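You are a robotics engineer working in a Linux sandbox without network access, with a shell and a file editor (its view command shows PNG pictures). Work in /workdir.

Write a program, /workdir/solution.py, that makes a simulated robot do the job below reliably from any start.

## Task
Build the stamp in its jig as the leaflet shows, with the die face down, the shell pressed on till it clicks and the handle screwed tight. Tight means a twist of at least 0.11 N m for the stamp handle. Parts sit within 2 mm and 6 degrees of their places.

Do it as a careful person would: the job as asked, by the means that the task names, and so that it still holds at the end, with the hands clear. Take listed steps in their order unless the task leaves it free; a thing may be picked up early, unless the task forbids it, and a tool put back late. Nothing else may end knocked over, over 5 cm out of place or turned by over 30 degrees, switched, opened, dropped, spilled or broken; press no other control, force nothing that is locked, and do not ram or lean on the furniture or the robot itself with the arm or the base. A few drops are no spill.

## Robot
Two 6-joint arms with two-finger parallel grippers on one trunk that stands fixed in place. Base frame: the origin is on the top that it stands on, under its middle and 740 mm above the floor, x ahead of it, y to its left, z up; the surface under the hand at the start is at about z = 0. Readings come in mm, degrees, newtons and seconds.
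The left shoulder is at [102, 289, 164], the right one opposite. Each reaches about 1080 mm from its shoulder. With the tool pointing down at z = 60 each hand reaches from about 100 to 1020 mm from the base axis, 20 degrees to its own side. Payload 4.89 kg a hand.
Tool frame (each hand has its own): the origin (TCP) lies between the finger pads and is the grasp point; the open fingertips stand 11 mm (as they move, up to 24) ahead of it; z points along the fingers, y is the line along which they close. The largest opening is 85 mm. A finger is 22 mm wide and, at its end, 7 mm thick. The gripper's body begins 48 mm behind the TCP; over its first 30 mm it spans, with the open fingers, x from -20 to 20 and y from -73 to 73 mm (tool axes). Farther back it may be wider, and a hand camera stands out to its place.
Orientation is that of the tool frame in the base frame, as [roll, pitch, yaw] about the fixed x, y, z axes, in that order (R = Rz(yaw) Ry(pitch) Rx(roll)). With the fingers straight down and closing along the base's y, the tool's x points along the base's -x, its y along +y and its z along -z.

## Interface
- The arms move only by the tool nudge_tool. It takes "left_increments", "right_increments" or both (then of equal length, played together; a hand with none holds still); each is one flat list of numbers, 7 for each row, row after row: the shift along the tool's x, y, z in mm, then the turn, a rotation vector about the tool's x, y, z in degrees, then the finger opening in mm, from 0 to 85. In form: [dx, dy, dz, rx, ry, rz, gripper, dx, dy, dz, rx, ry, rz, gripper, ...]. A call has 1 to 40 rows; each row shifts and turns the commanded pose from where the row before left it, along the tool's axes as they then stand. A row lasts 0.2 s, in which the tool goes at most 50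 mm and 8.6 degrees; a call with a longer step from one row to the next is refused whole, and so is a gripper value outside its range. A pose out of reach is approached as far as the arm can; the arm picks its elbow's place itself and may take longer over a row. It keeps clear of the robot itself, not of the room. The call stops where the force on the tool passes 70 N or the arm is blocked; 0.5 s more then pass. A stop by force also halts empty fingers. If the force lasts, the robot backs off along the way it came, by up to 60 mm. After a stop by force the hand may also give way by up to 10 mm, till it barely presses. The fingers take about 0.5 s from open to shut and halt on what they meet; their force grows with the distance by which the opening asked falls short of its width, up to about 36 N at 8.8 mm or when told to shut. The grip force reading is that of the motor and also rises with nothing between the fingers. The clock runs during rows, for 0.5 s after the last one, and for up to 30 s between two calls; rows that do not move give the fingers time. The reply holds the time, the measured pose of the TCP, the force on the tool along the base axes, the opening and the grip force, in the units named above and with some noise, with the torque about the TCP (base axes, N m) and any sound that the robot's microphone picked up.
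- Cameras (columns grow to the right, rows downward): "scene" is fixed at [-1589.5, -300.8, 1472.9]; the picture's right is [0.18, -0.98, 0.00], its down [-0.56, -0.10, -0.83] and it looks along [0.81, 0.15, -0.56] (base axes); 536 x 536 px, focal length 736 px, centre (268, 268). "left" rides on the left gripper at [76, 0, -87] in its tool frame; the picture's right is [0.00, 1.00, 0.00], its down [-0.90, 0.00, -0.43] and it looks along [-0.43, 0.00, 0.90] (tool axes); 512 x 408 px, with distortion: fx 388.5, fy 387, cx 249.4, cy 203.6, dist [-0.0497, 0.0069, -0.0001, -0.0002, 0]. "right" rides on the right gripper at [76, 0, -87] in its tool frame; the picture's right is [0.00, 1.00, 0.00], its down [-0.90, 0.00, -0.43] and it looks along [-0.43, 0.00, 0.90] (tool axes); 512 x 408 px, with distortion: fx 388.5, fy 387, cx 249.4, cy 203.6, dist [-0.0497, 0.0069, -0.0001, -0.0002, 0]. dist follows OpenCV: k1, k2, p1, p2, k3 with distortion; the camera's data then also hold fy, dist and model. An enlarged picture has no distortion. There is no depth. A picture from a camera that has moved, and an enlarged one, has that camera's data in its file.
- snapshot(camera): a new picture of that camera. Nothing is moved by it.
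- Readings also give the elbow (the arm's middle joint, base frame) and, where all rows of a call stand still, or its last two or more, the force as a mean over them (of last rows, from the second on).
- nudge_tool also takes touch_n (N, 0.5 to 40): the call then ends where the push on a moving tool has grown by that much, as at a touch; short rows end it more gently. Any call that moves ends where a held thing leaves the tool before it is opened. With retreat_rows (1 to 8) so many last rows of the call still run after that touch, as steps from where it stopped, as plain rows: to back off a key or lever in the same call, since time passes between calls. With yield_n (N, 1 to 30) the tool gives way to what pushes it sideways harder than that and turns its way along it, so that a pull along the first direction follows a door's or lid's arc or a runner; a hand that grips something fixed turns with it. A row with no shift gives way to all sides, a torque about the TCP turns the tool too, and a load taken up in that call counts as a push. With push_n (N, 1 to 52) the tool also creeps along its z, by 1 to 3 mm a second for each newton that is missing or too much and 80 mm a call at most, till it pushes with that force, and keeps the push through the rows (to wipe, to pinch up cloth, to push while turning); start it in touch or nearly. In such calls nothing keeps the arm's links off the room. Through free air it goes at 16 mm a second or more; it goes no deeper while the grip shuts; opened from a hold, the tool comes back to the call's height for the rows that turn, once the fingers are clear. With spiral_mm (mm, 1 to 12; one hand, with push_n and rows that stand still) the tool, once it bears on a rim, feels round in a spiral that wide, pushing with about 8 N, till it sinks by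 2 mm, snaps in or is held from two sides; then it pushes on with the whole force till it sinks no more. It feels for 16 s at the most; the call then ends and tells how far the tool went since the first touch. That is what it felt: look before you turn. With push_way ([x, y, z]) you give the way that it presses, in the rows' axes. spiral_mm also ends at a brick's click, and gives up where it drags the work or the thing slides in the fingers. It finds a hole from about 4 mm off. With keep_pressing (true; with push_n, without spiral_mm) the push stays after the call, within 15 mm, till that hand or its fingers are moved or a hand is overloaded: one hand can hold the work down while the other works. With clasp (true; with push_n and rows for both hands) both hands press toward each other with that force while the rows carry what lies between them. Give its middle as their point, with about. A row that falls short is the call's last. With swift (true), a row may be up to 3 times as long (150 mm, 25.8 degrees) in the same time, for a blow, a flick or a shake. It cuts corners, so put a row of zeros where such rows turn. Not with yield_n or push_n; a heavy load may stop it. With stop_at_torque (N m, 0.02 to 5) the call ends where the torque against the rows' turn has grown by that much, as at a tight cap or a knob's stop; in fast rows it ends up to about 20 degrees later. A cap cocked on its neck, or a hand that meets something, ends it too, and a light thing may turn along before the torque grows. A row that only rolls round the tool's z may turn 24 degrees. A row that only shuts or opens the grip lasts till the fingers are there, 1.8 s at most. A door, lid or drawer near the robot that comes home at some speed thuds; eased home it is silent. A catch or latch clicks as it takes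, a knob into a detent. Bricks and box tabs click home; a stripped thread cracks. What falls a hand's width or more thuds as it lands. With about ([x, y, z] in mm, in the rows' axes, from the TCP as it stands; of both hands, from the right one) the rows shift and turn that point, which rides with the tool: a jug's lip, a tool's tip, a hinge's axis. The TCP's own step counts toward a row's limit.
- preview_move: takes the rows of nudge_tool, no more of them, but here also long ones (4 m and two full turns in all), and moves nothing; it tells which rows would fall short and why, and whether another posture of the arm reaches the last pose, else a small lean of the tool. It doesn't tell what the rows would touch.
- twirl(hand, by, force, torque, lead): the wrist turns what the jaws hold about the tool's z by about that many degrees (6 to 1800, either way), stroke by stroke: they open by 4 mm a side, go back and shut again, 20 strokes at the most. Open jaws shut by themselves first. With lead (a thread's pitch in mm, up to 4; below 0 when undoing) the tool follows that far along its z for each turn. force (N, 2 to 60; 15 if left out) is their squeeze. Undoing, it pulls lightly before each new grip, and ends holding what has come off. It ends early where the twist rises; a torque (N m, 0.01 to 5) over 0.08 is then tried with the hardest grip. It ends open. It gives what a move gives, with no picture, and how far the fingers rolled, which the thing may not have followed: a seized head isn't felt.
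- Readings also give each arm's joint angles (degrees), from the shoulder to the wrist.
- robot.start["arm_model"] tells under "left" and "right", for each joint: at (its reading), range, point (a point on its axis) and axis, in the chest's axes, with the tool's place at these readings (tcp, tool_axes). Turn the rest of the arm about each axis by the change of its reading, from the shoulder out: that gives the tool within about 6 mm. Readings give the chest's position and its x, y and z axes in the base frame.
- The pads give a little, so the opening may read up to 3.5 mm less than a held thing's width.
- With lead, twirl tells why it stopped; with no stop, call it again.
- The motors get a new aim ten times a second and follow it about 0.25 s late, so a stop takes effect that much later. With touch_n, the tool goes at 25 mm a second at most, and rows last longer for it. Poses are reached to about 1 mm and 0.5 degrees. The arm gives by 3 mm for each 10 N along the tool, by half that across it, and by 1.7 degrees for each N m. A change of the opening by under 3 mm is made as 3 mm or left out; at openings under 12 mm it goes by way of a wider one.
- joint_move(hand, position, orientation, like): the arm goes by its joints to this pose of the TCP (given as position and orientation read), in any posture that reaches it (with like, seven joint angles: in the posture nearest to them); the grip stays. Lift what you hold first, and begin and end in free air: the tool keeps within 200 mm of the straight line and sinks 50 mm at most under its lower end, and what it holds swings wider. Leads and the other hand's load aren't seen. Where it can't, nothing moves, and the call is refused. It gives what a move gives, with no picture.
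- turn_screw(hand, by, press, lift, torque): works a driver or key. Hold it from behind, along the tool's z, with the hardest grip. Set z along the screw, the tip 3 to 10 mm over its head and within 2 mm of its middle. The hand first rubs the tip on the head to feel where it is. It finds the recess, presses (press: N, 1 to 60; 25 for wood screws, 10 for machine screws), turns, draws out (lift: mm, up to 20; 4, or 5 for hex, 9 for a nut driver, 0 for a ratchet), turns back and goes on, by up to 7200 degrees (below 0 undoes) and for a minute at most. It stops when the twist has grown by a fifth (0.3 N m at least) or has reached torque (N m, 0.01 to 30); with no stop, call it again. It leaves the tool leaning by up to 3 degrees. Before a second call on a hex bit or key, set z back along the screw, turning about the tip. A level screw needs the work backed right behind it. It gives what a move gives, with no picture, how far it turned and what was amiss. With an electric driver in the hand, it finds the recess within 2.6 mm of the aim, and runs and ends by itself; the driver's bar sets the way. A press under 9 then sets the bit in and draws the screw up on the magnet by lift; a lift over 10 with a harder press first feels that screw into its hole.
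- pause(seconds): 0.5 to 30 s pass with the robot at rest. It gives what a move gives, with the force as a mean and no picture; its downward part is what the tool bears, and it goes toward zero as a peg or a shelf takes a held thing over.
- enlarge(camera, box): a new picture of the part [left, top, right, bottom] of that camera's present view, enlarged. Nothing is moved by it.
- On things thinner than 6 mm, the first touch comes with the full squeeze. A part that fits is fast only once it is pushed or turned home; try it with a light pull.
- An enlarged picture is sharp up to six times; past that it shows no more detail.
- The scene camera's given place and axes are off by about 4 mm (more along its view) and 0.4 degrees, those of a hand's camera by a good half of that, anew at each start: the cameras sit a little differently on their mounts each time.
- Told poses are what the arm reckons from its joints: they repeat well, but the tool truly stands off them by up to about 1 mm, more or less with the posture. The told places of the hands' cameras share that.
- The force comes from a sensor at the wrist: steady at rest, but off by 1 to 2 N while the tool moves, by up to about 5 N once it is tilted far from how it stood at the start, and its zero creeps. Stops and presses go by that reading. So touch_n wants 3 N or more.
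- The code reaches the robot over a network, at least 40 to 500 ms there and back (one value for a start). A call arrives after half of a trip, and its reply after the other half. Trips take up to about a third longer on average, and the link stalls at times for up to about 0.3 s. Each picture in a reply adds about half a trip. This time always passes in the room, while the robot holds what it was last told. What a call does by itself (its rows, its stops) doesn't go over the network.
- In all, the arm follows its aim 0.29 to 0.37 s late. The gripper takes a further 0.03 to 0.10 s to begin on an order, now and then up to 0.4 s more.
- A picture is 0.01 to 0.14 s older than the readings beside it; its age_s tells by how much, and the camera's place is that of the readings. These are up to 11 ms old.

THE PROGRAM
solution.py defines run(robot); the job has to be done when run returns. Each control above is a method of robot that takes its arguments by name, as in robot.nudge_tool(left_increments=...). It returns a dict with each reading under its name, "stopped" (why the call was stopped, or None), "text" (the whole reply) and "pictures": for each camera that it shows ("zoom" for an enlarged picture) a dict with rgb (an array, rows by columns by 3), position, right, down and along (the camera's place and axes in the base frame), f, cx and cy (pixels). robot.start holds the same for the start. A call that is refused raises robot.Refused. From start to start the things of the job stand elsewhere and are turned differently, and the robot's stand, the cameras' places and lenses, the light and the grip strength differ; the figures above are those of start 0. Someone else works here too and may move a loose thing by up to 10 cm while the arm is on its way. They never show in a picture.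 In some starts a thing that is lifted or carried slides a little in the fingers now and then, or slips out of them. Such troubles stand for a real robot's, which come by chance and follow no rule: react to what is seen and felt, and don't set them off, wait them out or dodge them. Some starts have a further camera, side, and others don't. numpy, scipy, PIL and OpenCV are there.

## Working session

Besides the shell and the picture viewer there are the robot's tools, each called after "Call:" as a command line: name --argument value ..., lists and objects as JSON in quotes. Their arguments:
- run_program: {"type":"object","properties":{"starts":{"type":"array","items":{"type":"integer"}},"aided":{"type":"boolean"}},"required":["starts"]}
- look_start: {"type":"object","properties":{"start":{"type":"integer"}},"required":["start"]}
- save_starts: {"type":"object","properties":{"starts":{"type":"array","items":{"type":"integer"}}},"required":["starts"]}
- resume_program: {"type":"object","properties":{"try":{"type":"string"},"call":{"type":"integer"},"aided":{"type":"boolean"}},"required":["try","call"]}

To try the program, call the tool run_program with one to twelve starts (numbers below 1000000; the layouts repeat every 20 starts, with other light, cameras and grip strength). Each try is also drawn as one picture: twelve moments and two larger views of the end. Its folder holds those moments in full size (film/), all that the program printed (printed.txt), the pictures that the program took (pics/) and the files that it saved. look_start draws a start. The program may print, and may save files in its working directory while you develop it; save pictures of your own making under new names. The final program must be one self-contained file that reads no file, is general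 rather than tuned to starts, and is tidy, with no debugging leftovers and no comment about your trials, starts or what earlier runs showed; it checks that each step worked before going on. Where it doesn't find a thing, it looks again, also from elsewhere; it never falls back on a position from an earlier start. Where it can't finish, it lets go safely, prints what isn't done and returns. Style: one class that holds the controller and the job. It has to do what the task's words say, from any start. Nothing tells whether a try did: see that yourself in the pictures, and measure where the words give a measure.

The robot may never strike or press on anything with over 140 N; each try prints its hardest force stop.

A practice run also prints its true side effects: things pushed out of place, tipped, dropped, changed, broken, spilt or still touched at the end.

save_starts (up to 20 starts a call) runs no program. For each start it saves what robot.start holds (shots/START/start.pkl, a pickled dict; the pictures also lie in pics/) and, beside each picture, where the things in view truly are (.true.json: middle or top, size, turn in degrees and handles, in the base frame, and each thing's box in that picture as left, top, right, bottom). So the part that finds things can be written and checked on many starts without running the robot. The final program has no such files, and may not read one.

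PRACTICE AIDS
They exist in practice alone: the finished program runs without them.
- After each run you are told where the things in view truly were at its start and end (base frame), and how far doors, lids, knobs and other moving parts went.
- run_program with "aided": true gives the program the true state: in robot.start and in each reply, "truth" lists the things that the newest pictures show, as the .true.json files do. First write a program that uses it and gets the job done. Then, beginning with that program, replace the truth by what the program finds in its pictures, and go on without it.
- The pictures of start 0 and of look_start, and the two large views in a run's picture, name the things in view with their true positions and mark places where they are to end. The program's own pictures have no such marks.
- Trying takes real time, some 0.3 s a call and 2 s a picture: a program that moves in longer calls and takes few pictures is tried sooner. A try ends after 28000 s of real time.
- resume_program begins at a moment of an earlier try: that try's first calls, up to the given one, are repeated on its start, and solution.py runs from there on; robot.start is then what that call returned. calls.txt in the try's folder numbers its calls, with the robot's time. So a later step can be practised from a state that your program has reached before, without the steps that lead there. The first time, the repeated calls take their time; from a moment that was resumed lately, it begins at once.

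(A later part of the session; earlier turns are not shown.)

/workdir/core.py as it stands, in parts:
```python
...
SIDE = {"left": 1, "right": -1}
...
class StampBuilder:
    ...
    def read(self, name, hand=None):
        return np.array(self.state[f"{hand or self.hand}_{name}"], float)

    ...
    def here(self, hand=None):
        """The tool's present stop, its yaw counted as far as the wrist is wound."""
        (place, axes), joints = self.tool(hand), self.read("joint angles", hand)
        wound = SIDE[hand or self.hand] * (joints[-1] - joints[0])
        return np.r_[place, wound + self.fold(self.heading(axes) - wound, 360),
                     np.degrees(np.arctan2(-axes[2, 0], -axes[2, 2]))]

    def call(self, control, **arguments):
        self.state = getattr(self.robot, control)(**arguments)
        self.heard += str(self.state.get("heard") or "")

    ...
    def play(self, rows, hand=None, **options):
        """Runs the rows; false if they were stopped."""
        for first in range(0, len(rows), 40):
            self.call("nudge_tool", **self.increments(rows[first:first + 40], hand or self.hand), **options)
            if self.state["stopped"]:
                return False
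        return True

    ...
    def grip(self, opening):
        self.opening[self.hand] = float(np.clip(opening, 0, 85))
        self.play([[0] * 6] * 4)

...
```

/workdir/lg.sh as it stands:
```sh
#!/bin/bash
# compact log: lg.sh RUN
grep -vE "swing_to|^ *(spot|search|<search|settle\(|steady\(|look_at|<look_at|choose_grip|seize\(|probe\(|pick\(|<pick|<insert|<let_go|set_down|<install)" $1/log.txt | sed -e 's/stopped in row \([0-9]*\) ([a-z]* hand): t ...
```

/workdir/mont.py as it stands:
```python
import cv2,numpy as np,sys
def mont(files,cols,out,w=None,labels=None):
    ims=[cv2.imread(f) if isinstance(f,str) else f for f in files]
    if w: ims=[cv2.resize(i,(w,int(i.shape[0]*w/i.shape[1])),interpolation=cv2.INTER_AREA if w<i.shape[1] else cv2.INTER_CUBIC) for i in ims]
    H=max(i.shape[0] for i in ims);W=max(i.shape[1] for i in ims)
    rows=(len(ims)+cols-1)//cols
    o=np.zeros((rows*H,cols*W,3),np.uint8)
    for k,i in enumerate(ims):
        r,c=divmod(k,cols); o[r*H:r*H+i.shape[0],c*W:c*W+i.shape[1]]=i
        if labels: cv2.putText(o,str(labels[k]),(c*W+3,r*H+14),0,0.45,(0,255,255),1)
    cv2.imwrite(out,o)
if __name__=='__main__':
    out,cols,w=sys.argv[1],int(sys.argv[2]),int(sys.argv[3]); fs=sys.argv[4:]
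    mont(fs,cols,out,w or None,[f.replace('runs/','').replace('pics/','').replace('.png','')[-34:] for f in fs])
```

```bash
cd /workdir && ./lg.sh runs/017_start4 200 | tail -40; tail -20 runs/017_start4/calls.txt | cut -c1-250; cat runs/017_start4/printed.txt; ls runs/017_start4
```

```text
<stand_handle -> None @[200.8,79,125.6,-0.3,-0.2] w=60.5
set_on_stud() t=321.4 #175
<choose_grip -> <yaw=0 turn=0 width=30 opening=46 tips=35 cost=-19> @[339.9,51.3,109.9,0.3,0.2] w=60.5
fit <standing handle place=[195.21,96.82,0] score=0.16 seen=1 yaw=7.18> from [200.5,93.77,0] true [209.0, 84.0, 14.0] y-166.0 t85 #179
<set_on_stud -> False @[200.8,94.3,108.3,-0.3,-0.3] w=85.1
fit <lying handle place=[206.87,69.81,0] score=0.88 seen=1 yaw=-97.57> from [207,69,0] true [209.0, 84.0, 14.0] y-166.0 t85 #183
fit <lying handle place=[206.73,68.6,0] score=0.89 seen=1 yaw=-97.37> from [207,69,0] true [209.0, 84.0, 14.0] y-166.0 t85 #186
stand_handle(82.63) t=340.1 #189
fit <lying handle place=[207.36,69.71,0] score=0.88 seen=1 yaw=-97.73> from [206.73,68.6,0] true [209.0, 84.0, 14.0] y-166.0 t85 #191
<seize -> True @[206.7,63.3,29.6,82.42,25] w=29.1
! #199 touch [199.8, 79.9, 51.8] F [-1.9, -0.8, 6.0] w 29.1  
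<set_down -> None @[199.8,79.9,51.8,-89.93,-60.2] w=47.9
<stand_handle -> None @[200.1,80.2,125.5,-0.1,-0.1] w=59.9
set_on_stud() t=377.1 #203
<choose_grip -> <yaw=0 turn=0 width=30 opening=46 tips=35 cost=-19> @[340.4,51,110.3,-0.1,-0.2] w=59.9
fit <standing handle place=[199.93,93.17,0] score=0.77 seen=1 yaw=-2.89> from [199.82,93.78,0] true [200.0, 93.0, 28.0] y80.0 t0 #207
<seize -> True @[200.1,93.5,58,0.2,0.2] w=29.1
<settle -> True @[340.2,50.8,110.1,0.2,0.1] w=29.1
fit <standing handle place=[341.38,50.8,52.1] score=0.5 seen=0.64 yaw=0.2> from [339.93,50.8,52.1] true [340.0, 51.0, 80.0] y80.0 t0 #215
<steady -> False @[340.2,50.8,110.1,0.2,0.1] w=29.1
let_go() t=395.6 #215
! #217 touch [200.5, 94.3, 57.9] F [-0.1, 0.3, 1.6] w 29.1  
<set_down -> None @[200.5,94.4,57.9,0.2,0.1] w=47.9
<set_on_stud -> False @[200.5,94.4,57.9,0.2,0.1] w=47.9
fit <standing handle place=[200.53,93.39,0] score=0.87 seen=1 yaw=1.88> from [198,96,0] true [201.0, 94.0, 28.0] y80.0 t0 #223
fit <standing handle place=[199.17,93.76,0] score=0.86 seen=1 yaw=-5.11> from [195,90,0] true [201.0, 94.0, 28.0] y80.0 t0 #226
set_on_stud() t=416.9 #227
<choose_grip -> <yaw=0 turn=0 width=30 opening=46 tips=35 cost=-19> @[340,50.2,109.8,0.1,-0.1] w=85.1
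fit <standing handle place=[200.69,94.44,0] score=0.77 seen=1 yaw=8.95> from [199.17,93.76,0] true [201.0, 94.0, 28.0] y80.0 t0 #231
<seize -> True @[200.6,94.3,58,-0.4,0.4] w=29.1
<settle -> True @[340.2,50.7,110.5,-0.1,-0] w=29.1
fit <standing handle place=[340.68,50.19,52.5] score=0.51 seen=0.65 yaw=-0.1> from [339.88,50.19,52.5] true [340.0, 50.0, 80.0] y80.0 t1 #240
<steady -> True @[340.2,50.7,110.5,-0.1,-0] w=29.1
! #241 touch [340.5, 50.8, 101.6] F [0.2, 0.5, 1.1] w 29.1  
<set_on_stud -> True @[340.5,50.8,101.6,-0.1,0.1] w=29.1
screw() t=439.4 #241
! twirl #243 None  [340.3, 50.3, 99.5] F [0.4, 0.1, 0.7] w 44.5 1010.0 
! twirl #244 it has come off its thread and is still held  [340.4, 50.3, 98.4] F [0.4, 0.2, 1.2] w 29.1 431.0 
let_go() t=553.5 #246
cpu 24.52214454 {'right': array([340.36969413,  50.31468572,  89.80108486])}
228 419.1 s nudge_tool
229 419.3 s preview_move
230 421.5 s nudge_tool
231 421.6 s enlarge
232 423.1 s nudge_tool
233 425.9 s nudge_tool
234 427.7 s nudge_tool
235 430.1 s nudge_tool
236 432.5 s nudge_tool
237 433.9 s nudge_tool
238 435.5 s nudge_tool
239 437.1 s nudge_tool
240 437.2 s enlarge
241 439.4 s nudge_tool
242 441.2 s nudge_tool
243 505.6 s twirl
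244 549.9 s twirl
245 551.7 s nudge_tool
246 553.5 s nudge_tool
247 555.5 s nudge_tool
Not done: handle (the handle did not screw down tight).
calls.txt
film
film.png
fit039.jpg
fit039.pkl
fit046.jpg
fit046.pkl
fit051.jpg
fit051.pkl
fit058.jpg
fit058.pkl
fit066.jpg
fit066.pkl
fit077.jpg
fit077.pkl
fit087.jpg
fit087.pkl
fit092.jpg
fit092.pkl
fit099.jpg
fit099.pkl
fit106.jpg
fit106.pkl
fit114.jpg
fit114.pkl
fit130.jpg
fit130.pkl
fit140.jpg
fit140.pkl
fit145.jpg
fit145.pkl
fit156.jpg
fit156.pkl
fit163.jpg
fit163.pkl
fit179.jpg
fit179.pkl
fit191.jpg
fit191.pkl
fit207.jpg
fit207.pkl
fit215.jpg
fit215.pkl
fit231.jpg
fit231.pkl
fit240.jpg
fit240.pkl
log.txt
pics
printed.txt
solution.py
```

```bash
cd /workdir && sed -n 365,405p core.py; ls; ls runs/017_start4/film; ls start0 start0/pics
```

```text
                sightings += found
                for thing in sorted(found, key=lambda thing: thing.score):
                    if any(old.shape == thing.shape and np.linalg.norm(old.place - thing.place) < 7 for old in earlier):
                        self.things[name] = thing
        self.move((320, 0, 300, 0, 0))

    def find(self, name):
        if name not in self.things:
            self.search(self.todo)
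        if name not in self.things:
            self.use(OTHER[self.hand])
            self.search(self.todo)
        if name not in self.things:
            raise RuntimeError(f"the {name} is nowhere to be seen")
        return self.things[name]

    def calibrate(self):
        """Sees the jig from four sides, which gives its place and the error of the camera's mount."""
        for _ in range(3):
            if "jig" not in self.things:
                self.search(["jig"])
            if "jig" not in self.things:
                continue
            place, axes, error = self.things["jig"].place.copy(), self.things["jig"].axes, np.zeros(3)
            self.grip(85)
            views = []
            for yaw in (90, 0, -90, -180):
                self.move((*place[:2], 100, SIDE[self.hand] * yaw, 0))
                views.append(self.view(place, 72))
            system = np.vstack([np.c_[X, Y, -view["tool"][1]] for view in views])
            for shifts in ((10 * X, 10 * Y), (4 * X, 4 * Y, 6 * Z), (2 * X, 2 * Y)):
                fits = [self.fit(dict(view, position=view["position"] + view["tool"][1] @ error),
                                 "jig", place, axes, shifts, [2 * Z]) for view in views]
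                measured = np.concatenate([fit.place for fit in fits])
                solution = np.linalg.lstsq(system, measured, rcond=None)[0]
                place[:2], error = solution[:2], error + solution[2:]
                axes = Rotation.from_matrix([fit.axes for fit in fits]).mean().as_matrix()
            if np.abs(system @ solution - measured).max() < 1 and np.mean([fit.score for fit in fits]) > 0.5:
                self.cameras[self.hand]["position"] += error
                self.jigs[self.hand] = np.r_[place[:2], self.heading(axes)]
                self.things["jig"] = SimpleNamespace(shape="jig", place=place, axes=axes)
__pycache__
base.py
cal.pkl
col.py
core.py
dev.py
ds.py
lg.sh
lib.py
mont.py
pics
pr.sh
room.py
runs
shots
sm.sh
solution.py
start0
t1.py
t2.py
t3.py
t4.py
tab.py
tri.py
tri2.py
vis.py
00_0s.png
01_27s.png
02_56s.png
03_81s.png
04_105s.png
05_136s.png
06_160s.png
07_202s.png
08_254s.png
09_321s.png
10_405s.png
11_556s.png
start0:
pics

start0/pics:
000_left.json
000_left.png
000_right.json
000_right.png
000_scene.json
000_scene.png
```

```bash
cd /workdir && cp solution.py sol_017.py && cat core.py > solution.py && cat >> solution.py <<'EOF'


def run(robot):
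    b = StampBuilder.__new__(StampBuilder)
    b.robot = robot; b.state = robot.start; b.hand = "right"; b.opening = dict.fromkeys(SIDE, 44.0); b.heard = ""
    def show(tag):
        s = b.state
        print(tag, s['time'], b.here().round(1), 'F', s['right_contact_force'], 'T', s['right_ft_torque'], 'w', s['right_grip_width'], s['right_gripper_force'], s.get('stopped'), s.get('heard'), [(t['centre'], t['yaw']) for t in s.get('truth', []) if 'handle' in t['name']])
    def truth():
        r = robot.snapshot(camera='right')
        print('   truth', [(t['centre'], t['yaw']) for t in r.get('truth', []) if 'handle' in t['name']])
    show('start'); truth()
    print(robot.start['text'])
    for k in range(7):
        b.grip(20); show('grip')
        if k == 0:
            b.play([[0]*6]*3); show('still')
        b.play([[0, 0, 1.25 * 6 / 360, 0, 0, 6]] * 20 + [[0]*6]*3, stop_at_torque=0.05); show('roll'); truth()
        if b.state['stopped']:
            for j in range(8):
                b.play([[0, 0, 0, 0, 0, 2]] + [[0]*6]*3); show('  step'); truth()
                if abs(b.read('ft_torque')[2]) > 0.2: break
            break
        b.grip(44)
        b.play([[0, 0, 0, 0, 0, -20]] * 6 + [[0]*6]*2); show('back')
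    b.grip(44); show('open'); truth()
EOF
```

```text
(no output)
```

Call:
resume_program --try "017_start4" --call 243 --aided true

```text
start 4: the program ran to its end; ended at 576 s after 43 calls; force stops 0; side effects: none; picture: runs/018_start4/film.png
truly, at the start (base frame, mm): stamp frame middle [230.0, 94.0, 8.0], turned 131.0 degrees; stamp die middle [418.0, -46.0, 5.0], turned -133.0 degrees; ink felt middle [202.0, 210.0, 5.0], turned -12.0 degrees; stamp shell middle [222.0, -88.0, 14.0], turned -59.0 degrees; stamp handle middle [322.0, -245.0, 14.0], turned 172.0 degrees; leaflet middle [626.0, 32.0, 133.0], turned -86.0 degrees
truly, at the end (base frame, mm): stamp frame middle [340.0, 50.0, 20.0], turned 89.0 degrees; stamp die middle [340.0, 49.0, 17.0], turned -91.0 degrees; ink felt middle [340.0, 50.0, 27.0], turned -91.0 degrees; stamp shell middle [340.0, 50.0, 33.0], turned -91.0 degrees; stamp handle middle [340.0, 50.0, 66.0], turned 87.0 degrees; leaflet middle [626.0, 32.0, 133.0], turned -86.0 degrees
0.0 None None [([340.0, 50.0, 67.0], -109.0)]
grip 543.7 [340.8  48.9  99.9 -10.6  -0.6] F [0.8, 0.2, 0.7] T [-0.04, 0.07, -0.02] w 29.7 29.8 None None [([340.0, 49.0, 67.0], -108.0)]
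roll 551.1 [ 340.7   49.1   99.6 -130.7    0. ] F [0.1, 1.7, 0.6] T [0.13, 0.05, 0.0] w 29.7 30.0 None None [([341.0, 50.0, 67.0], 132.0)]
   truth [([341.0, 50.0, 67.0], 132.0)]
back 555.5 [340.6  49.1  99.4 -10.4  -0.5] F [0.8, -0.1, 0.7] T [0.01, 0.08, -0.03] w 44.5 0.0 None None [([340.0, 50.0, 66.0], 132.0)]
grip 557.4 [340.6  49.2  99.7 -10.4  -0.5] F [0.6, 0.2, 0.4] T [-0.03, 0.06, -0.03] w 29.1 33.5 None None [([340.0, 49.0, 66.0], 132.0)]
roll 559.7 [340.3  49.3  99.6 -39.9  -0.6] F [0.1, 0.2, 0.8] T [-0.08, 0.02, -0.04] w 29.1 33.4 stopped in row 6 (right hand): the torque grew by the amount asked; the commanded pose is now the measured one None [([340.0, 49.0, 66.0], 103.0)]
   truth [([340.0, 49.0, 66.0], 103.0)]
  step 561.5 [340.5  49.5  99.5 -41.8  -0.6] F [0.9, 0.4, 0.6] T [0.02, 0.13, 0.04] w 29.1 33.9 None None [([340.0, 50.0, 66.0], 101.0)]
   truth [([340.0, 50.0, 66.0], 101.0)]
  step 563.3 [340.4  49.5  99.5 -43.6  -0.6] F [0.3, -0.2, 0.9] T [0.02, 0.03, 0.05] w 29.1 33.7 None None [([340.0, 50.0, 66.0], 99.0)]
   truth [([340.0, 50.0, 66.0], 99.0)]
  step 565.1 [340.4  49.5  99.4 -45.7  -0.6] F [0.4, -0.2, 0.4] T [0.02, 0.05, 0.06] w 29.1 33.6 None None [([340.0, 50.0, 66.0], 97.0)]
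   truth [([340.0, 50.0, 66.0], 97.0)]
  step 567.0 [340.4  49.5  99.4 -47.5  -0.6] F [0.3, -0.2, 0.6] T [0.03, 0.01, 0.07] w 29.1 33.3 None None [([340.0, 50.0, 66.0], 95.0)]
   truth [([340.0, 50.0, 66.0], 95.0)]
  step 568.8 [340.4  49.6  99.4 -49.6  -0.5] F [0.1, 0.3, 0.3] T [-0.06, 0.0, 0.1] w 29.1 33.2 None None [([340.0, 50.0, 66.0], 93.0)]
   truth [([340.0, 50.0, 66.0], 93.0)]
  step 570.6 [340.4  49.6  99.4 -51.4  -0.5] F [0.7, -0.1, -0.1] T [0.03, 0.07, 0.11] w 29.1 33.1 None None [([340.0, 50.0, 66.0], 91.0)]
   truth [([340.0, 50.0, 66.0], 91.0)]
  step 572.4 [340.3  49.6  99.4 -53.4  -0.5] F [0.7, 0.2, 0.3] T [-0.04, 0.05, 0.12] w 29.1 33.3 None None [([340.0, 50.0, 66.0], 89.0)]
   truth [([340.0, 50.0, 66.0], 89.0)]
  step 574.2 [340.3  49.7  99.4 -55.5  -0.5] F [1.0, 0.6, 0.6] T [-0.1, 0.11, 0.14] w 29.1 33.2 None None [([340.0, 50.0, 66.0], 87.0)]
   truth [([340.0, 50.0, 66.0], 87.0)]
open 576.2 [340.3  49.7  99.3 -56.   -0.5] F [0.9, 0.2, 0.2] T [-0.04, 0.11, -0.04] w 44.0 0.0 None None [([340.0, 50.0, 66.0], 87.0)]
   truth [([340.0, 50.0, 66.0], 87.0)]
```

```bash
cd /workdir && cat core.py > solution.py && cat >> solution.py <<'EOF'


def run(robot):
    b = StampBuilder.__new__(StampBuilder)
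    b.robot = robot; b.state = robot.start; b.hand = "right"; b.opening = dict.fromkeys(SIDE, 44.0); b.heard = ""
    def show(tag):
        s = b.state
        print(tag, s['time'], b.here().round(1), 'F', s['right_contact_force'], 'T', s['right_ft_torque'][2], 'w', s['right_grip_width'], str(s.get('stopped'))[:40], s.get('heard'), [(t['centre'], t['yaw']) for t in s.get('truth', []) if 'handle' in t['name'] or 'shell' in t['name']])
    b.call('twirl', hand='right', by=1800, force=15, torque=0.18, lead=1.25); show('twirl'); print(b.state['text'][:900])
    b.grip(44); show('open')
    b.grip(20); show('grip')
    for j in range(12):
        b.play([[0, 0, 0, 0, 0, 2]] + [[0]*6]*3); show('  step')
        if abs(b.read('ft_torque')[2]) > 0.2: break
    for j in range(14):
        b.play([[0, 0, 0, 0, 0, -3]] + [[0]*6]*3); show('  back')
    b.grip(44); show('open')
EOF
```

```text
(no output)
```

Call:
resume_program --try "017_start4" --call 243 --aided true

```text
start 4: the program ran to its end; ended at 591 s after 26 calls; force stops 0; side effects: none; picture: runs/019_start4/film.png
truly, at the start (base frame, mm): stamp frame middle [230.0, 94.0, 8.0], turned 131.0 degrees; stamp die middle [418.0, -46.0, 5.0], turned -133.0 degrees; ink felt middle [202.0, 210.0, 5.0], turned -12.0 degrees; stamp shell middle [222.0, -88.0, 14.0], turned -59.0 degrees; stamp handle middle [322.0, -245.0, 14.0], turned 172.0 degrees; leaflet middle [626.0, 32.0, 133.0], turned -86.0 degrees
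truly, at the end (base frame, mm): stamp frame middle [340.0, 50.0, 20.0], turned 91.0 degrees; stamp shell middle [340.0, 50.0, 33.0], turned -89.0 degrees; stamp handle middle [340.0, 50.0, 66.0], turned 120.0 degrees; leaflet middle [626.0, 32.0, 133.0], turned -86.0 degrees
.1 None None [([340.0, 50.0, 33.0], -88.0), ([340.0, 50.0, 66.0], 81.0)]
  back 569.6 [ 3.397e+02  4.950e+01  9.820e+01  4.550e+01 -2.000e-01] F [0.5, -0.1, 0.1] T -0.23 w 29.1 None None [([340.0, 50.0, 33.0], -88.0), ([340.0, 50.0, 66.0], 84.0)]
  back 571.3 [ 3.397e+02  4.950e+01  9.820e+01  4.840e+01 -2.000e-01] F [0.5, 0.1, 0.2] T -0.23 w 29.1 None None [([340.0, 50.0, 33.0], -88.0), ([340.0, 50.0, 66.0], 87.0)]
  back 572.9 [ 3.397e+02  4.950e+01  9.820e+01  5.170e+01 -2.000e-01] F [0.8, 0.0, 0.3] T -0.23 w 29.1 None None [([340.0, 50.0, 33.0], -88.0), ([340.0, 50.0, 66.0], 90.0)]
  back 574.5 [ 3.397e+02  4.940e+01  9.820e+01  5.460e+01 -2.000e-01] F [0.7, 0.3, 1.1] T -0.19 w 29.1 None None [([340.0, 50.0, 33.0], -88.0), ([340.0, 50.0, 66.0], 93.0)]
  back 576.1 [ 3.397e+02  4.940e+01  9.820e+01  5.760e+01 -2.000e-01] F [0.2, -0.2, 1.1] T -0.17 w 29.1 None None [([340.0, 50.0, 33.0], -88.0), ([340.0, 50.0, 66.0], 96.0)]
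  back 577.7 [ 3.397e+02  4.940e+01  9.820e+01  6.060e+01 -2.000e-01] F [0.8, -0.2, 0.8] T -0.14 w 29.1 None None [([340.0, 50.0, 33.0], -88.0), ([340.0, 50.0, 66.0], 99.0)]
  back 579.3 [ 3.398e+02  4.940e+01  9.820e+01  6.360e+01 -1.000e-01] F [0.5, 0.3, -0.1] T -0.12 w 29.1 None None [([340.0, 50.0, 33.0], -88.0), ([340.0, 50.0, 66.0], 102.0)]
  back 580.9 [ 3.398e+02  4.940e+01  9.830e+01  6.670e+01 -1.000e-01] F [0.8, -0.3, 0.7] T -0.09 w 29.1 None None [([340.0, 50.0, 33.0], -88.0), ([340.0, 50.0, 66.0], 105.0)]
  back 582.5 [ 3.398e+02  4.940e+01  9.830e+01  6.990e+01 -1.000e-01] F [0.5, -0.3, 0.4] T -0.07 w 29.1 None None [([340.0, 50.0, 33.0], -88.0), ([340.0, 50.0, 66.0], 108.0)]
  back 584.0 [ 3.399e+02  4.940e+01  9.830e+01  7.300e+01 -1.000e-01] F [0.5, 0.0, 0.6] T -0.05 w 29.1 None None [([340.0, 50.0, 33.0], -88.0), ([340.0, 50.0, 66.0], 111.0)]
  back 585.6 [ 3.399e+02  4.940e+01  9.830e+01  7.590e+01 -1.000e-01] F [0.3, 0.0, 1.0] T -0.06 w 29.1 None None [([340.0, 50.0, 33.0], -88.0), ([340.0, 50.0, 66.0], 114.0)]
  back 587.3 [ 3.398e+02  4.960e+01  9.830e+01  7.900e+01 -1.000e-01] F [0.9, -1.2, 0.6] T -0.05 w 29.1 None None [([340.0, 50.0, 33.0], -89.0), ([340.0, 50.0, 66.0], 117.0)]
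  back 588.9 [3.401e+02 4.930e+01 9.820e+01 8.190e+01 1.000e-01] F [0.8, -2.0, 1.2] T -0.06 w 29.1 None None [([340.0, 50.0, 33.0], -89.0), ([340.0, 50.0, 66.0], 120.0)]
open 590.7 [3.397e+02 5.020e+01 9.820e+01 8.190e+01 1.000e-01] F [0.7, -0.7, 0.9] T -0.03 w 44.0 None None [([340.0, 50.0, 33.0], -89.0), ([340.0, 50.0, 66.0], 120.0)]
```

```bash
cd /workdir && head -c 2600 runs/019_start4/printed.txt
```

```text
twirl 549.9 [ 3.397e+02  4.980e+01  9.810e+01  5.600e+01 -3.000e-01] F [0.3, 0.1, 0.3] T -0.04 w 29.1 it has come off its thread and is still  None [([340.0, 50.0, 33.0], -88.0), ([340.0, 50.0, 66.0], 93.0)]
time: 549.9
left_position: [187.3, 639.5, 670.1]
left_orientation: [179.9, 0.2, -90.1]
left_contact_force: [0.0, 0.4, -1.1]
left_ft_torque: [-0.04, 0.01, 0.03]
left_grip_width: 85.1
left_gripper_force: 0.1
left_joint angles: [-91.6, -12.5, 0.0, 44.4, 32.1, 90.1, -1.7]
left_elbow: [70.1, 328.2, 579.0]
right_position: [339.7, 49.8, 98.1]
right_orientation: [179.2, -0.3, -124.0]
right_contact_force: [0.3, 0.1, 0.3]
right_ft_torque: [-0.03, 0.06, -0.04]
right_grip_width: 29.1
right_gripper_force: 33.5
right_joint angles: [44.7, 15.8, 0.0, 110.6, 125.9, 89.3, -11.3]
right_elbow: [136.9, -334.0, 573.2]
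chest position: [-0.1, -0.1, 164.1]
chest axes: [[1.0, 0.0, 0.0], [0.0, 1.0, 0.0], [0.0, 0.0, 1.0]]
head pan, tilt: [2.5, 60.8]
fingers rolled: 431.0
strokes: 5
stopped: it has come off its thread and is still held
open 551.7 [ 3.397e+02  4.980e+01  9.800e+01  5.600e+01 -3.000e-01] F [0.5, -0.1, -0.3] T -0.03 w 44.0 None None [([340.0, 50.0, 33.0], -88.0), ([340.0, 50.0, 66.0], 93.0)]
grip 553.5 [ 3.398e+02  4.980e+01  9.820e+01  5.600e+01 -2.000e-01] F [0.3, 0.0, 0.5] T -0.03 w 29.1 None None [([340.0, 50.0, 33.0], -88.0), ([340.0, 50.0, 66.0], 93.0)]
  step 555.1 [ 3.398e+02  4.980e+01  9.820e+01  5.400e+01 -2.000e-01] F [0.7, 0.4, 0.3] T -0.01 w 29.1 None None [([340.0, 50.0, 33.0], -90.0), ([340.0, 50.0, 66.0], 91.0)]
  step 556.7 [ 3.398e+02  4.970e+01  9.820e+01  5.230e+01 -2.000e-01] F [1.3, 0.1, 0.3] T 0.13 w 29.1 None None [([340.0, 50.0, 33.0], -91.0), ([340.0, 50.0, 66.0], 89.0)]
  step 558.3 [ 3.398e+02  4.970e+01  9.820e+01  5.030e+01 -2.000e-01] F [0.8, 0.4, -0.3] T 0.14 w 29.1 None None [([340.0, 50.0, 33.0], -91.0), ([340.0, 50.0, 66.0], 87.0)]
  step 559.9 [ 3.398e+02  4.970e+01  9.820e+01  4.850e+01 -2.000e-01] F [1.0, 0.1, 0.2] T 0.15 w 29.1 None None [([340.0, 50.0, 33.0], -91.0), ([340.0, 50.0, 66.0], 86.0)]
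  step 561.6 [ 3.398e+02  4.970e+01  9.820e+01  4.620e+01 -2.000e-01] F [0.8, 0.3, 0.1] T 0.15 w 29.1 None None [([340.0, 50.0, 33.0], -91.0), ([340.0, 50.0, 66.0], 83.0)]
  step 563.2 [ 3.398e+02  4.970e+01  9.820e+01  4.450e+01 -2.000e-01] F [0.3, 0.3, 0.3] T 0.15 w 29.1 None None [([340.0, 50.0, 33.0], -91.0), ([340.0, 50.0, 66.0], 82.0)]
  step 564.8 [ 3.398e+02  4.970e+01  9.820e+01  4.230e+01 -2.000e-01] F [0.7, 0.2, 0.5] T 0.16 w 29.1 None None [([340.0, 50.0, 33.0], -91.0), ([340.0, 50.0, 66.0], 80.0)]
  step 566.4 [ 3.397e+0
```

```bash
cd /workdir && grep -E "step|back" runs/019_start4/printed.txt | sed -e 's/\[ *3\.[0-9e+ .-]*\] F/F/' | cut -c1-170 | head -16
```

```text
  step 555.1 F [0.7, 0.4, 0.3] T -0.01 w 29.1 None None [([340.0, 50.0, 33.0], -90.0), ([340.0, 50.0, 66.0], 91.0)]
  step 556.7 F [1.3, 0.1, 0.3] T 0.13 w 29.1 None None [([340.0, 50.0, 33.0], -91.0), ([340.0, 50.0, 66.0], 89.0)]
  step 558.3 F [0.8, 0.4, -0.3] T 0.14 w 29.1 None None [([340.0, 50.0, 33.0], -91.0), ([340.0, 50.0, 66.0], 87.0)]
  step 559.9 F [1.0, 0.1, 0.2] T 0.15 w 29.1 None None [([340.0, 50.0, 33.0], -91.0), ([340.0, 50.0, 66.0], 86.0)]
  step 561.6 F [0.8, 0.3, 0.1] T 0.15 w 29.1 None None [([340.0, 50.0, 33.0], -91.0), ([340.0, 50.0, 66.0], 83.0)]
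  step 563.2 F [0.3, 0.3, 0.3] T 0.15 w 29.1 None None [([340.0, 50.0, 33.0], -91.0), ([340.0, 50.0, 66.0], 82.0)]
  step 564.8 F [0.7, 0.2, 0.5] T 0.16 w 29.1 None None [([340.0, 50.0, 33.0], -91.0), ([340.0, 50.0, 66.0], 80.0)]
  step 566.4 F [-0.1, -0.9, -0.3] T 0.26 w 29.1 None None [([340.0, 50.0, 33.0], -91.0), ([340.0, 50.0, 66.0], 79.0)]
  back 568.0 F [0.4, -0.3, 0.5] T -0.04 w 29.1 None None [([340.0, 50.0, 33.0], -88.0), ([340.0, 50.0, 66.0], 81.0)]
  back 569.6 F [0.5, -0.1, 0.1] T -0.23 w 29.1 None None [([340.0, 50.0, 33.0], -88.0), ([340.0, 50.0, 66.0], 84.0)]
  back 571.3 F [0.5, 0.1, 0.2] T -0.23 w 29.1 None None [([340.0, 50.0, 33.0], -88.0), ([340.0, 50.0, 66.0], 87.0)]
  back 572.9 F [0.8, 0.0, 0.3] T -0.23 w 29.1 None None [([340.0, 50.0, 33.0], -88.0), ([340.0, 50.0, 66.0], 90.0)]
  back 574.5 F [0.7, 0.3, 1.1] T -0.19 w 29.1 None None [([340.0, 50.0, 33.0], -88.0), ([340.0, 50.0, 66.0], 93.0)]
  back 576.1 F [0.2, -0.2, 1.1] T -0.17 w 29.1 None None [([340.0, 50.0, 33.0], -88.0), ([340.0, 50.0, 66.0], 96.0)]
  back 577.7 F [0.8, -0.2, 0.8] T -0.14 w 29.1 None None [([340.0, 50.0, 33.0], -88.0), ([340.0, 50.0, 66.0], 99.0)]
  back 579.3 F [0.5, 0.3, -0.1] T -0.12 w 29.1 None None [([340.0, 50.0, 33.0], -88.0), ([340.0, 50.0, 66.0], 102.0)]
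```

```bash
cd /workdir && ls runs/017_start1/ runs/017_start1/pics | head -120 | tr '\n' ' '; ./lg.sh runs/017_start1 160 | head -90
```

```text
runs/017_start1/: calls.txt film film.png fit045.jpg fit045.pkl fit055.jpg fit055.pkl fit060.jpg fit060.pkl fit067.jpg fit067.pkl fit098.jpg fit098.pkl fit105.jpg fit105.pkl fit119.jpg fit119.pkl fit128.jpg fit128.pkl fit136.jpg fit136.pkl fit158.jpg fit158.pkl fit171.jpg fit171.pkl fit179.jpg fit179.pkl fit201.jpg fit201.pkl fit208.jpg fit208.pkl fit216.jpg fit216.pkl fit238.jpg fit238.pkl fit264.jpg fit264.pkl fit274.jpg fit274.pkl fit282.jpg fit282.pkl fit304.jpg fit304.pkl fit311.jpg fit311.pkl fit318.jpg fit318.pkl fit340.jpg fit340.pkl fit348.jpg fit348.pkl fit355.jpg fit355.pkl fit395.jpg fit395.pkl log.txt pics printed.txt solution.py  runs/017_start1/pics: 000_left.json 000_left.png 000_right.json 000_right.png 000_scene.json 000_scene.png 000_side.json 000_side.png 008_right.json 008_right.png 012_right.json 012_right.png 016_right.json 016_right.png 021_zoom.json 021_zoom.png 023_zoom.json 023_zoom.png 026_zoom.json 026_zoom.png 028_zoom.json 028_zoom.png 035_right.json 035_right.png 039_right.json 039_right.png 043_right.json 043_right.png 046_right.json 046_right.png 050_right.json 050_right.png 057_zoom.json 057_zoom.png 069_zoom.json 069_zoom.png 076_zoom.json 076_zoom.png 084_zoom.json 084_zoom.png 101_right.json 101_right.png 105_right.json 105_right.png 109_right.json 109_right.png 112_right.json 112_right.png 115_right.json 115_right.png 121_zoom.json 121_zoom.png 129_zoom.json 129_zoom.png 146_zoom.json 146_zoom.png 156_zoom.json 156_zoom.png calibrate() t=10.2 #3
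fit <jig place=[340.19,-2.57,0] score=0.64 seen=1 yaw=90.15> from [339,-3,0]  #7
fit <jig place=[340.1,-1.84,0] score=0.7 seen=0.63 yaw=89.92> from [339,-3,0]  #10
fit <jig place=[341.02,-3.14,0] score=0.71 seen=0.72 yaw=89.94> from [339,-3,0]  #13
<calibrate -> None @[341,-3.5,99.1,179.9,-0] w=85.2
install(frame) t=41.7 #23
fit <frame place=[431.29,132.69,0] score=0.88 seen=0.81 yaw=85.91> from [429,132,0] true [431.0, 134.0, 8.0] y-94.0 t0 #28
fit <die place=[113.34,63.92,0] score=0.98 seen=1 yaw=31.21> from [114,63,0] true [114.0, 65.0, 5.0] y-149.0 t0 #28
fit <felt place=[346.08,135.38,0] score=0.98 seen=0.8 yaw=92.07> from [345,135,0] true [346.0, 136.0, 5.0] y-87.0 t0 #28
fit <shell place=[272.65,-140.16,0] score=0.92 seen=1 yaw=14.21> from [273,-141,0] true [273.0, -138.0, 14.0] y-166.0 t0 #28
fit <lying handle place=[465.83,38.39,0] score=0.91 seen=1 yaw=77.33> from [468,39,0] true [463.0, 25.0, 14.0] y-35.0 t85 #28
fit <frame place=[431.55,132.33,0] score=0.89 seen=1 yaw=85.99> from [429,135,0] true [431.0, 134.0, 8.0] y-94.0 t0 #31
fit <die place=[113.25,64.23,0] score=0.99 seen=1 yaw=30.9> from [114,66,0] true [114.0, 65.0, 5.0] y-149.0 t0 #31
fit <felt place=[346.1,135.68,0] score=0.99 seen=1 yaw=92.68> from [345,135,0] true [346.0, 136.0, 5.0] y-87.0 t0 #31
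fit <shell place=[272.3,-138.81,0] score=0.96 seen=1 yaw=14.07> from [273,-138,0] true [273.0, -138.0, 14.0] y-166.0 t0 #34
fit <lying handle place=[465.28,39.66,0] score=0.96 seen=0.6 yaw=77.38> from [465,33,0] true [463.0, 25.0, 14.0] y-35.0 t85 #37
fit <lying handle place=[465.17,38.71,0] score=0.91 seen=1 yaw=77.44> from [468,39,0] true [463.0, 25.0, 14.0] y-35.0 t85 #40
<choose_grip -> <yaw=85.99 turn=0 width=38 opening=54 tips=2.5 cost=-18.28> @[340,0.1,110.1,-0.1,-0] w=85.2
fit <frame place=[431.15,133.41,0] score=0.9 seen=1 yaw=85.86> from [431.55,132.33,0] true [431.0, 134.0, 8.0] y-94.0 t0 #45
<seize -> True @[431.2,133.4,25.1,85.9,0] w=38.0
insert(frame,<yaw=85.86 turn=0 width=38 opening=54 tips=2.5 cost=-18.28>) t=87.4 #48
<settle -> True @[339.7,-0.2,63.5,89.9,0] w=38.0
fit <frame place=[339.79,0.06,38.4] score=0.85 seen=0.82 yaw=89.9> from [339.79,-0.2,38.4] true [340.0, 0.0, 46.0] y-90.0 t0 #55
<steady -> True @[339.7,-0.2,63.5,89.9,0] w=38.0
! #56 touch [340.3, 0.2, 37.4] F [0.3, 0.0, 1.1] w 38.0  
let_go() t=103.9 #57
seated(frame) t=103.9 #57
fit <frame place=[339.95,0.06,12] score=0.91 seen=0.48 yaw=89.99> from [340.04,-0.14,12] true [340.0, 0.0, 20.0] y-90.0 t0 #60
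! #62 touch [340.3, 0.4, 49.3] F [0.4, -1.0, 1.9] w 46.0  
<probe -> 27.89 @[340.3,0.4,49.3,-0.2,-0.3] w=46.0
<seated -> True @[340.3,0.4,49.3,-0.2,-0.3] w=46.0
install(die) t=114.2 #62
<choose_grip -> <yaw=-59.1 turn=90 width=48 opening=64 tips=4.3 cost=-18.51> @[339.7,0.2,110.1,0.3,0.2] w=46.0
fit <die place=[113.36,64.66,0] score=0.96 seen=1 yaw=31.16> from [113.25,64.23,0] true [114.0, 65.0, 5.0] y-149.0 t0 #67
<seize -> True @[113,65,25.8,-58.8,0.1] w=48.0
insert(die,<yaw=-58.84 turn=90 width=48 opening=64 tips=4.3 cost=-18.51>) t=126.9 #70
! #71 stopped in row 6 (right hand): the held thing left the tool; the commanded pose is now the measured one  [113.0, 64.8, 63.3] F [0.4, -0.3, -0.3] w 38.0  
let_go() t=128.3 #71
seated(die) t=130.1 #72
<probe -> 18.32 @[339.7,0,42,-0.1,0.2] w=23.5
<seated -> False @[339.7,0,42,-0.1,0.2] w=23.5
fit <die place=[112.81,63.89,0] score=0.98 seen=1 yaw=30.54> from [114,63,0] true [113.0, 64.0, 5.0] y-149.0 t0 #81
fit <felt place=[345.76,136.08,0] score=0.99 seen=0.83 yaw=92.81> from [345,135,0] true [346.0, 136.0, 5.0] y-87.0 t0 #81
fit <shell place=[272.33,-139.53,0] score=0.94 seen=1 yaw=13.88> from [273,-141,0] true [273.0, -138.0, 14.0] y-166.0 t0 #81
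fit <lying handle place=[465.45,38.86,0] score=0.92 seen=1 yaw=77.27> from [468,39,0] true [463.0, 25.0, 14.0] y-35.0 t85 #81
fit <die place=[112.44,63.33,0] score=0.98 seen=1 yaw=30.99> from [111,63,0] true [113.0, 64.0, 5.0] y-149.0 t0 #84
fit <felt place=[345.66,135.64,0] score=0.98 seen=1 yaw=92.68> from [345,135,0] true [346.0, 136.0, 5.0] y-87.0 t0 #84
fit <shell place=[272.43,-138.58,0] score=0.96 seen=1 yaw=13.87> from [273,-138,0] true [273.0, -138.0, 14.0] y-166.0 t0 #87
fit <lying handle place=[465.57,37.84,0] score=0.85 seen=0.57 yaw=76.8> from [465,30,0] true [463.0, 25.0, 14.0] y-35.0 t85 #90
fit <lying handle place=[465.17,38.36,0] score=0.91 seen=1 yaw=77.67> from [468,39,0] true [463.0, 25.0, 14.0] y-35.0 t85 #93
<choose_grip -> <yaw=-59.01 turn=90 width=48 opening=64 tips=4.3 cost=-18.51> @[340,-0.7,110.1,0,-0] w=85.2
fit <die place=[113.07,64.02,0] score=0.97 seen=1 yaw=30.58> from [112.44,63.33,0] true [113.0, 64.0, 5.0] y-149.0 t0 #98
<seize -> True @[113.4,64.2,25.5,-59.4,-0] w=48.0
insert(die,<yaw=-59.42 turn=90 width=48 opening=64 tips=4.3 cost=-18.51>) t=180.3 #101
<settle -> True @[339.6,0.1,64.1,-0.1,-0.2] w=48.0
fit <die place=[339.75,0.14,38.6] score=0.64 seen=0.61 yaw=89.9> from [339.5,0.14,38.6] true [340.0, 0.0, 44.0] y-90.0 t1 #105
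<steady -> True @[339.6,0.1,64.1,-0.1,-0.2] w=48.0
! #106 touch [340.1, 0.1, 54.8] F [0.6, 0.0, 1.9] w 48.0  
let_go() t=189.4 #106
! #109 touch [113.2, 63.9, 25.4] F [0.2, -0.5, 1.1] w 48.0  
<set_down -> None @[113.2,63.9,25.4,-59.1,0.1] w=66.0
seated(die) t=198.9 #110
! #114 touch [340.6, 0.5, 46.1] F [0.7, -0.6, 0.6] w 24.0  
<probe -> 22.42 @[340.6,0.5,46.1,0.2,0.1] w=24.0
<seated -> True @[340.6,0.5,46.1,0.2,0.1] w=24.0
install(felt) t=208.9 #114
<choose_grip -> <yaw=2.68 turn=90 width=48 opening=64 tips=3.5 cost=-18.98> @[339.4,-0.2,109.9,0.2,0.1] w=24.0
fit <felt place=[346.25,136.03,0] score=0.97 seen=1 yaw=92.65> from [345.66,135.64,0] true [346.0, 136.0, 5.0] y-87.0 t0 #119
<seize -> True @[346.1,136.5,24.5,2.5,-0.3] w=44.0
insert(felt,<yaw=2.65 turn=90 width=48 opening=64 tips=3.5 cost=-18.98>) t=220.7 #122
<settle -> True @[339.5,0.1,62.6,-0.1,0.1] w=44.0
fit <felt place=[339.74,0.06,38.1] score=0.83 seen=0.6 yaw=89.9> from [339.8,0.06,38.1] true [340.0, 0.0, 43.0] y-90.0 t0 #128
<steady -> True @[339.5,0.1,62.6,-0.1,0.1] w=44.0
! #129 touch [339.8, 0.7, 53.1] F [0.6, -0.1, 1.1] w 44.0  
let_go() t=232.2 #129
! #132 touch [346.3, 137.3, 24.8] F [0.6, -0.2, 0.9] w 44.0  
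<set_down -> None @[346.2,137.3,24.7,2.3,-0.3] w=66.5
seated(felt) t=241.2 #133
fit <felt place=[336.96,-3.38,22] score=0.05 seen=0.62 yaw=90.96> from [340.04,-0.14,22] true [346.0, 137.0, 5.0] y-88.0 t0 #136
<seated -> False @[340.2,-0.2,99.3,0.3,0.1] w=85.2
fit <felt place=[346.33,136.7,0] score=0.99 seen=0.81 yaw=91.93> from [348,135,0] true [346.0, 137.0, 5.0] y-88.0 t0 #141
fit <shell place=[272.43,-139.51,0] score=0.93 seen=1 yaw=13.87> from [273,-141,0] true [273.0, -138.0, 14.0] y-166.0 t0 #141
fit <lying handle place=[466.01,38.7,0] score=0.9 seen=1 yaw=77.09> from [468,39,0] true [463.0, 25.0, 14.0] y-35.0 t85 #141
fit <felt place=[345.65,136.12,0] score=0.98 seen=1 yaw=92.57> from [345,135,0] true [346.0, 137.0, 5.0] y-88.0 t0 #144
fit <shell place=[272.63,-138.85,0] score=0.96 seen=1 yaw=14.01> from [273,-138,0] true [273.0, -138.0, 14.0] y-166.0 t0 #147
fit <lying handle place=[464.78,36.85,0] score=0.8 seen=0.64 yaw=77.2> from [465,30,0] true [463.0, 25.0, 14.0] y-35.0 t85 #150
fit <lying handle place=[465.5,38.63,0] score=0.91 seen=1 yaw=77.34> from [468,39,0] true [463.0, 25.0, 14.0] y-35.0 t85 #153
<choose_grip -> <yaw=2.57 turn=90 width=48 opening=64 tips=3.5 cost=-18.98> @[339.7,-0.9,109.7,0,-0.1] w=85.2
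fit <felt place=[346.21,137.17,0] score=0.97 seen=1 yaw=92.31> from [345.65,136.12,0] true [346.0, 137.0, 5.0] y-88.0 t0 #158
<seize -> True @[346,137.2,25.2,2.4,-0.3] w=44.0
```

```bash
cd /workdir && python3 mont.py /tmp/m.png 5 300 $(for r in 016_start0 017_start2 017_start3 017_start4; do ls runs/$r/fit*.jpg | head -7 | tail -5; done)
```

```text
(no output)
```

View /tmp/m.png

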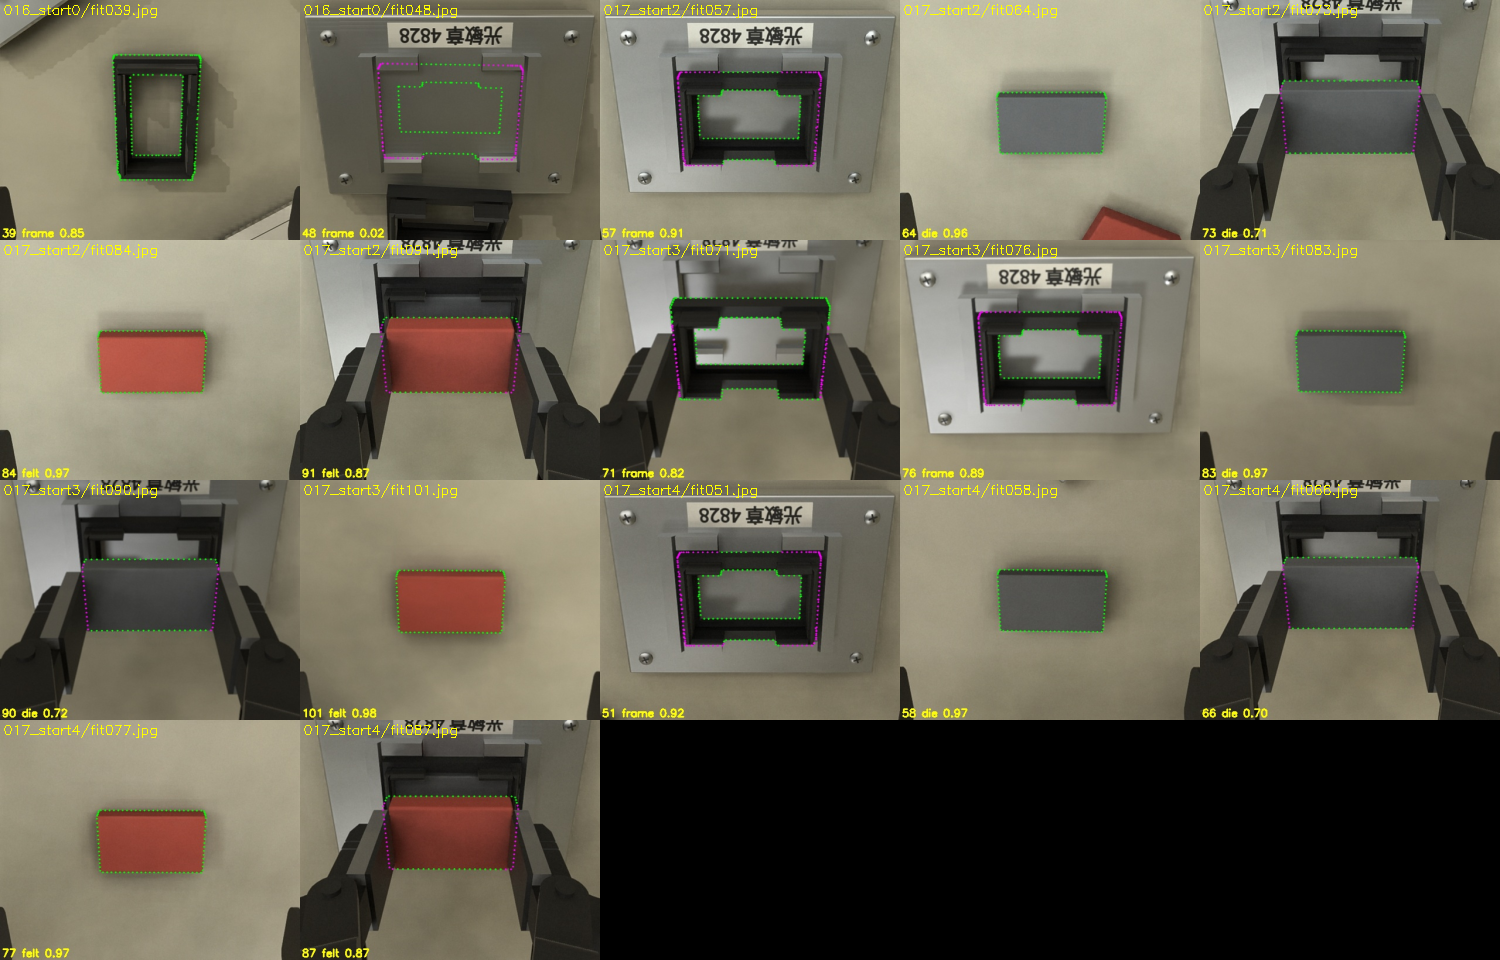

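```bash
cd /workdir && for r in 016_start0 017_start1; do echo == $r; grep -n -B4 -A3 "left the tool" runs/$r/log.txt | cut -c1-200; done; grep -E "^(insert|  insert)" runs/017_start1/log.txt | wc -l; sed -n 66,74p runs/017_start1/calls.txt; sed -n 38,47p runs/016_start0/calls.txt
```

```text
== 016_start0
35-    seize(<shape=frame place=[396.79,37.04,0] score=0.85 seen=1 yaw=147.69>,38) t=76.7 #41
36-    <seize -> True @[396.3,36.8,24.5,-32.4,0.2] w=38.1
37-  <pick -> <yaw=-32.31 turn=0 width=38 opening=54 tips=2.5 cost=-18.73> @[396.3,36.8,24.5,-32.4,0.2] w=38.1
38-  insert(frame,<yaw=-32.31 turn=0 width=38 opening=54 tips=2.5 cost=-18.73>) t=78.5 #42
39:    ! nudge_tool #44 stopped in row 9 (right hand): the held thing left the tool; the commanded pose is now the measured one  [290.8, 49.2, 62.7] F [1.6, 0.7, 0.2] w 28.0  
40-    let_go() t=82.9 #44
41-    <let_go -> None @[290.9,49.2,62.7,-90.2,-0.3] w=56.0
42-  <insert -> None @[290.9,49.2,62.7,-90.2,-0.3] w=56.0
== 017_start1
67-    seize(<shape=die place=[113.36,64.66,0] score=0.96 seen=1 yaw=31.16>,48) t=125.1 #69
68-    <seize -> True @[113,65,25.8,-58.8,0.1] w=48.0
69-  <pick -> <yaw=-58.84 turn=90 width=48 opening=64 tips=4.3 cost=-18.51> @[113,65,25.8,-58.8,0.1] w=48.0
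70-  insert(die,<yaw=-58.84 turn=90 width=48 opening=64 tips=4.3 cost=-18.51>) t=126.9 #70
71:    ! nudge_tool #71 stopped in row 6 (right hand): the held thing left the tool; the commanded pose is now the measured one  [113.0, 64.8, 63.3] F [0.4, -0.3, -0.3] w 38.0  
72-    let_go() t=128.3 #71
73-    <let_go -> None @[113,64.8,63.4,-58.8,0] w=66.0
74-  <insert -> None @[113,64.8,63.4,-58.8,0] w=66.0
--
314-    <steady -> True @[340.4,0.1,62.6,0,-0] w=44.0
315-    ! nudge_tool #312 stopped in row 8 (right hand): the force on the tool changed by as much as was asked; the commanded pose now l  [340.2, 0.2, 53.1] F [0.1, -0.5, 0.7] w 44.0  
316-    let_go() t=521.3 #312
317-      set_down([256.2,98.1,24.8,2.8,0.1]) t=522.9 #313
318:        ! nudge_tool #314 stopped in row 10 (right hand): the held thing left the tool; the commanded pose is now the measured one  [256.1, 98.5, 39.4] F [-0.2, -0.4, 0.3] w 38.5  
319-      <set_down -> None @[256.1,98.4,39.4,2.7,0.1] w=66.5
320-    <let_go -> None @[256.1,98.4,39.4,2.7,0.1] w=66.5
321-  <insert -> None @[256.1,98.4,39.4,2.7,0.1] w=66.5
--
352-    <steady -> True @[340.7,0.1,63.9,-0.2,0.2] w=44.0
353-    ! nudge_tool #349 stopped in row 8 (right hand): the force on the tool changed by as much as was asked; the commanded pose now l  [340.7, 0.2, 53.9] F [0.1, -0.4, 0.7] w 44.0  
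354-    let_go() t=579.2 #349
355-      set_down([256,98.6,25.8,2.4,0.3]) t=580.8 #350
356:        ! nudge_tool #351 stopped in row 5 (right hand): the held thing left the tool; the commanded pose is now the measured one  [281.0, 69.1, 78.0] F [0.3, -0.8, -0.5] w 36.8  
357-      <set_down -> None @[280.6,69.4,77.9,1.4,0.5] w=65.5
358-    <let_go -> None @[280.6,69.4,77.9,1.4,0.5] w=65.5
359-  <insert -> None @[280.6,69.4,77.9,1.4,0.5] w=65.5
9
66 120.7 s nudge_tool
67 120.8 s enlarge
68 122.3 s nudge_tool
69 125.1 s nudge_tool
70 126.9 s nudge_tool
71 128.3 s nudge_tool
72 130.1 s nudge_tool
73 131.7 s nudge_tool
74 134.5 s nudge_tool
38 72.3 s nudge_tool
39 72.5 s enlarge
40 74.0 s nudge_tool
41 76.7 s nudge_tool
42 78.5 s nudge_tool
43 80.4 s nudge_tool
44 82.9 s nudge_tool
45 84.7 s nudge_tool
46 86.2 s nudge_tool
47 90.0 s nudge_tool
```

```bash
cd /workdir && python3 mont.py /tmp/m.png 3 500 runs/017_start1/pics/000_side.png runs/017_start1/pics/000_scene.png runs/017_start1/pics/035_right.png $(ls runs/017_start1/pics/*_right.png | tail -3)
```

```text
(no output)
```

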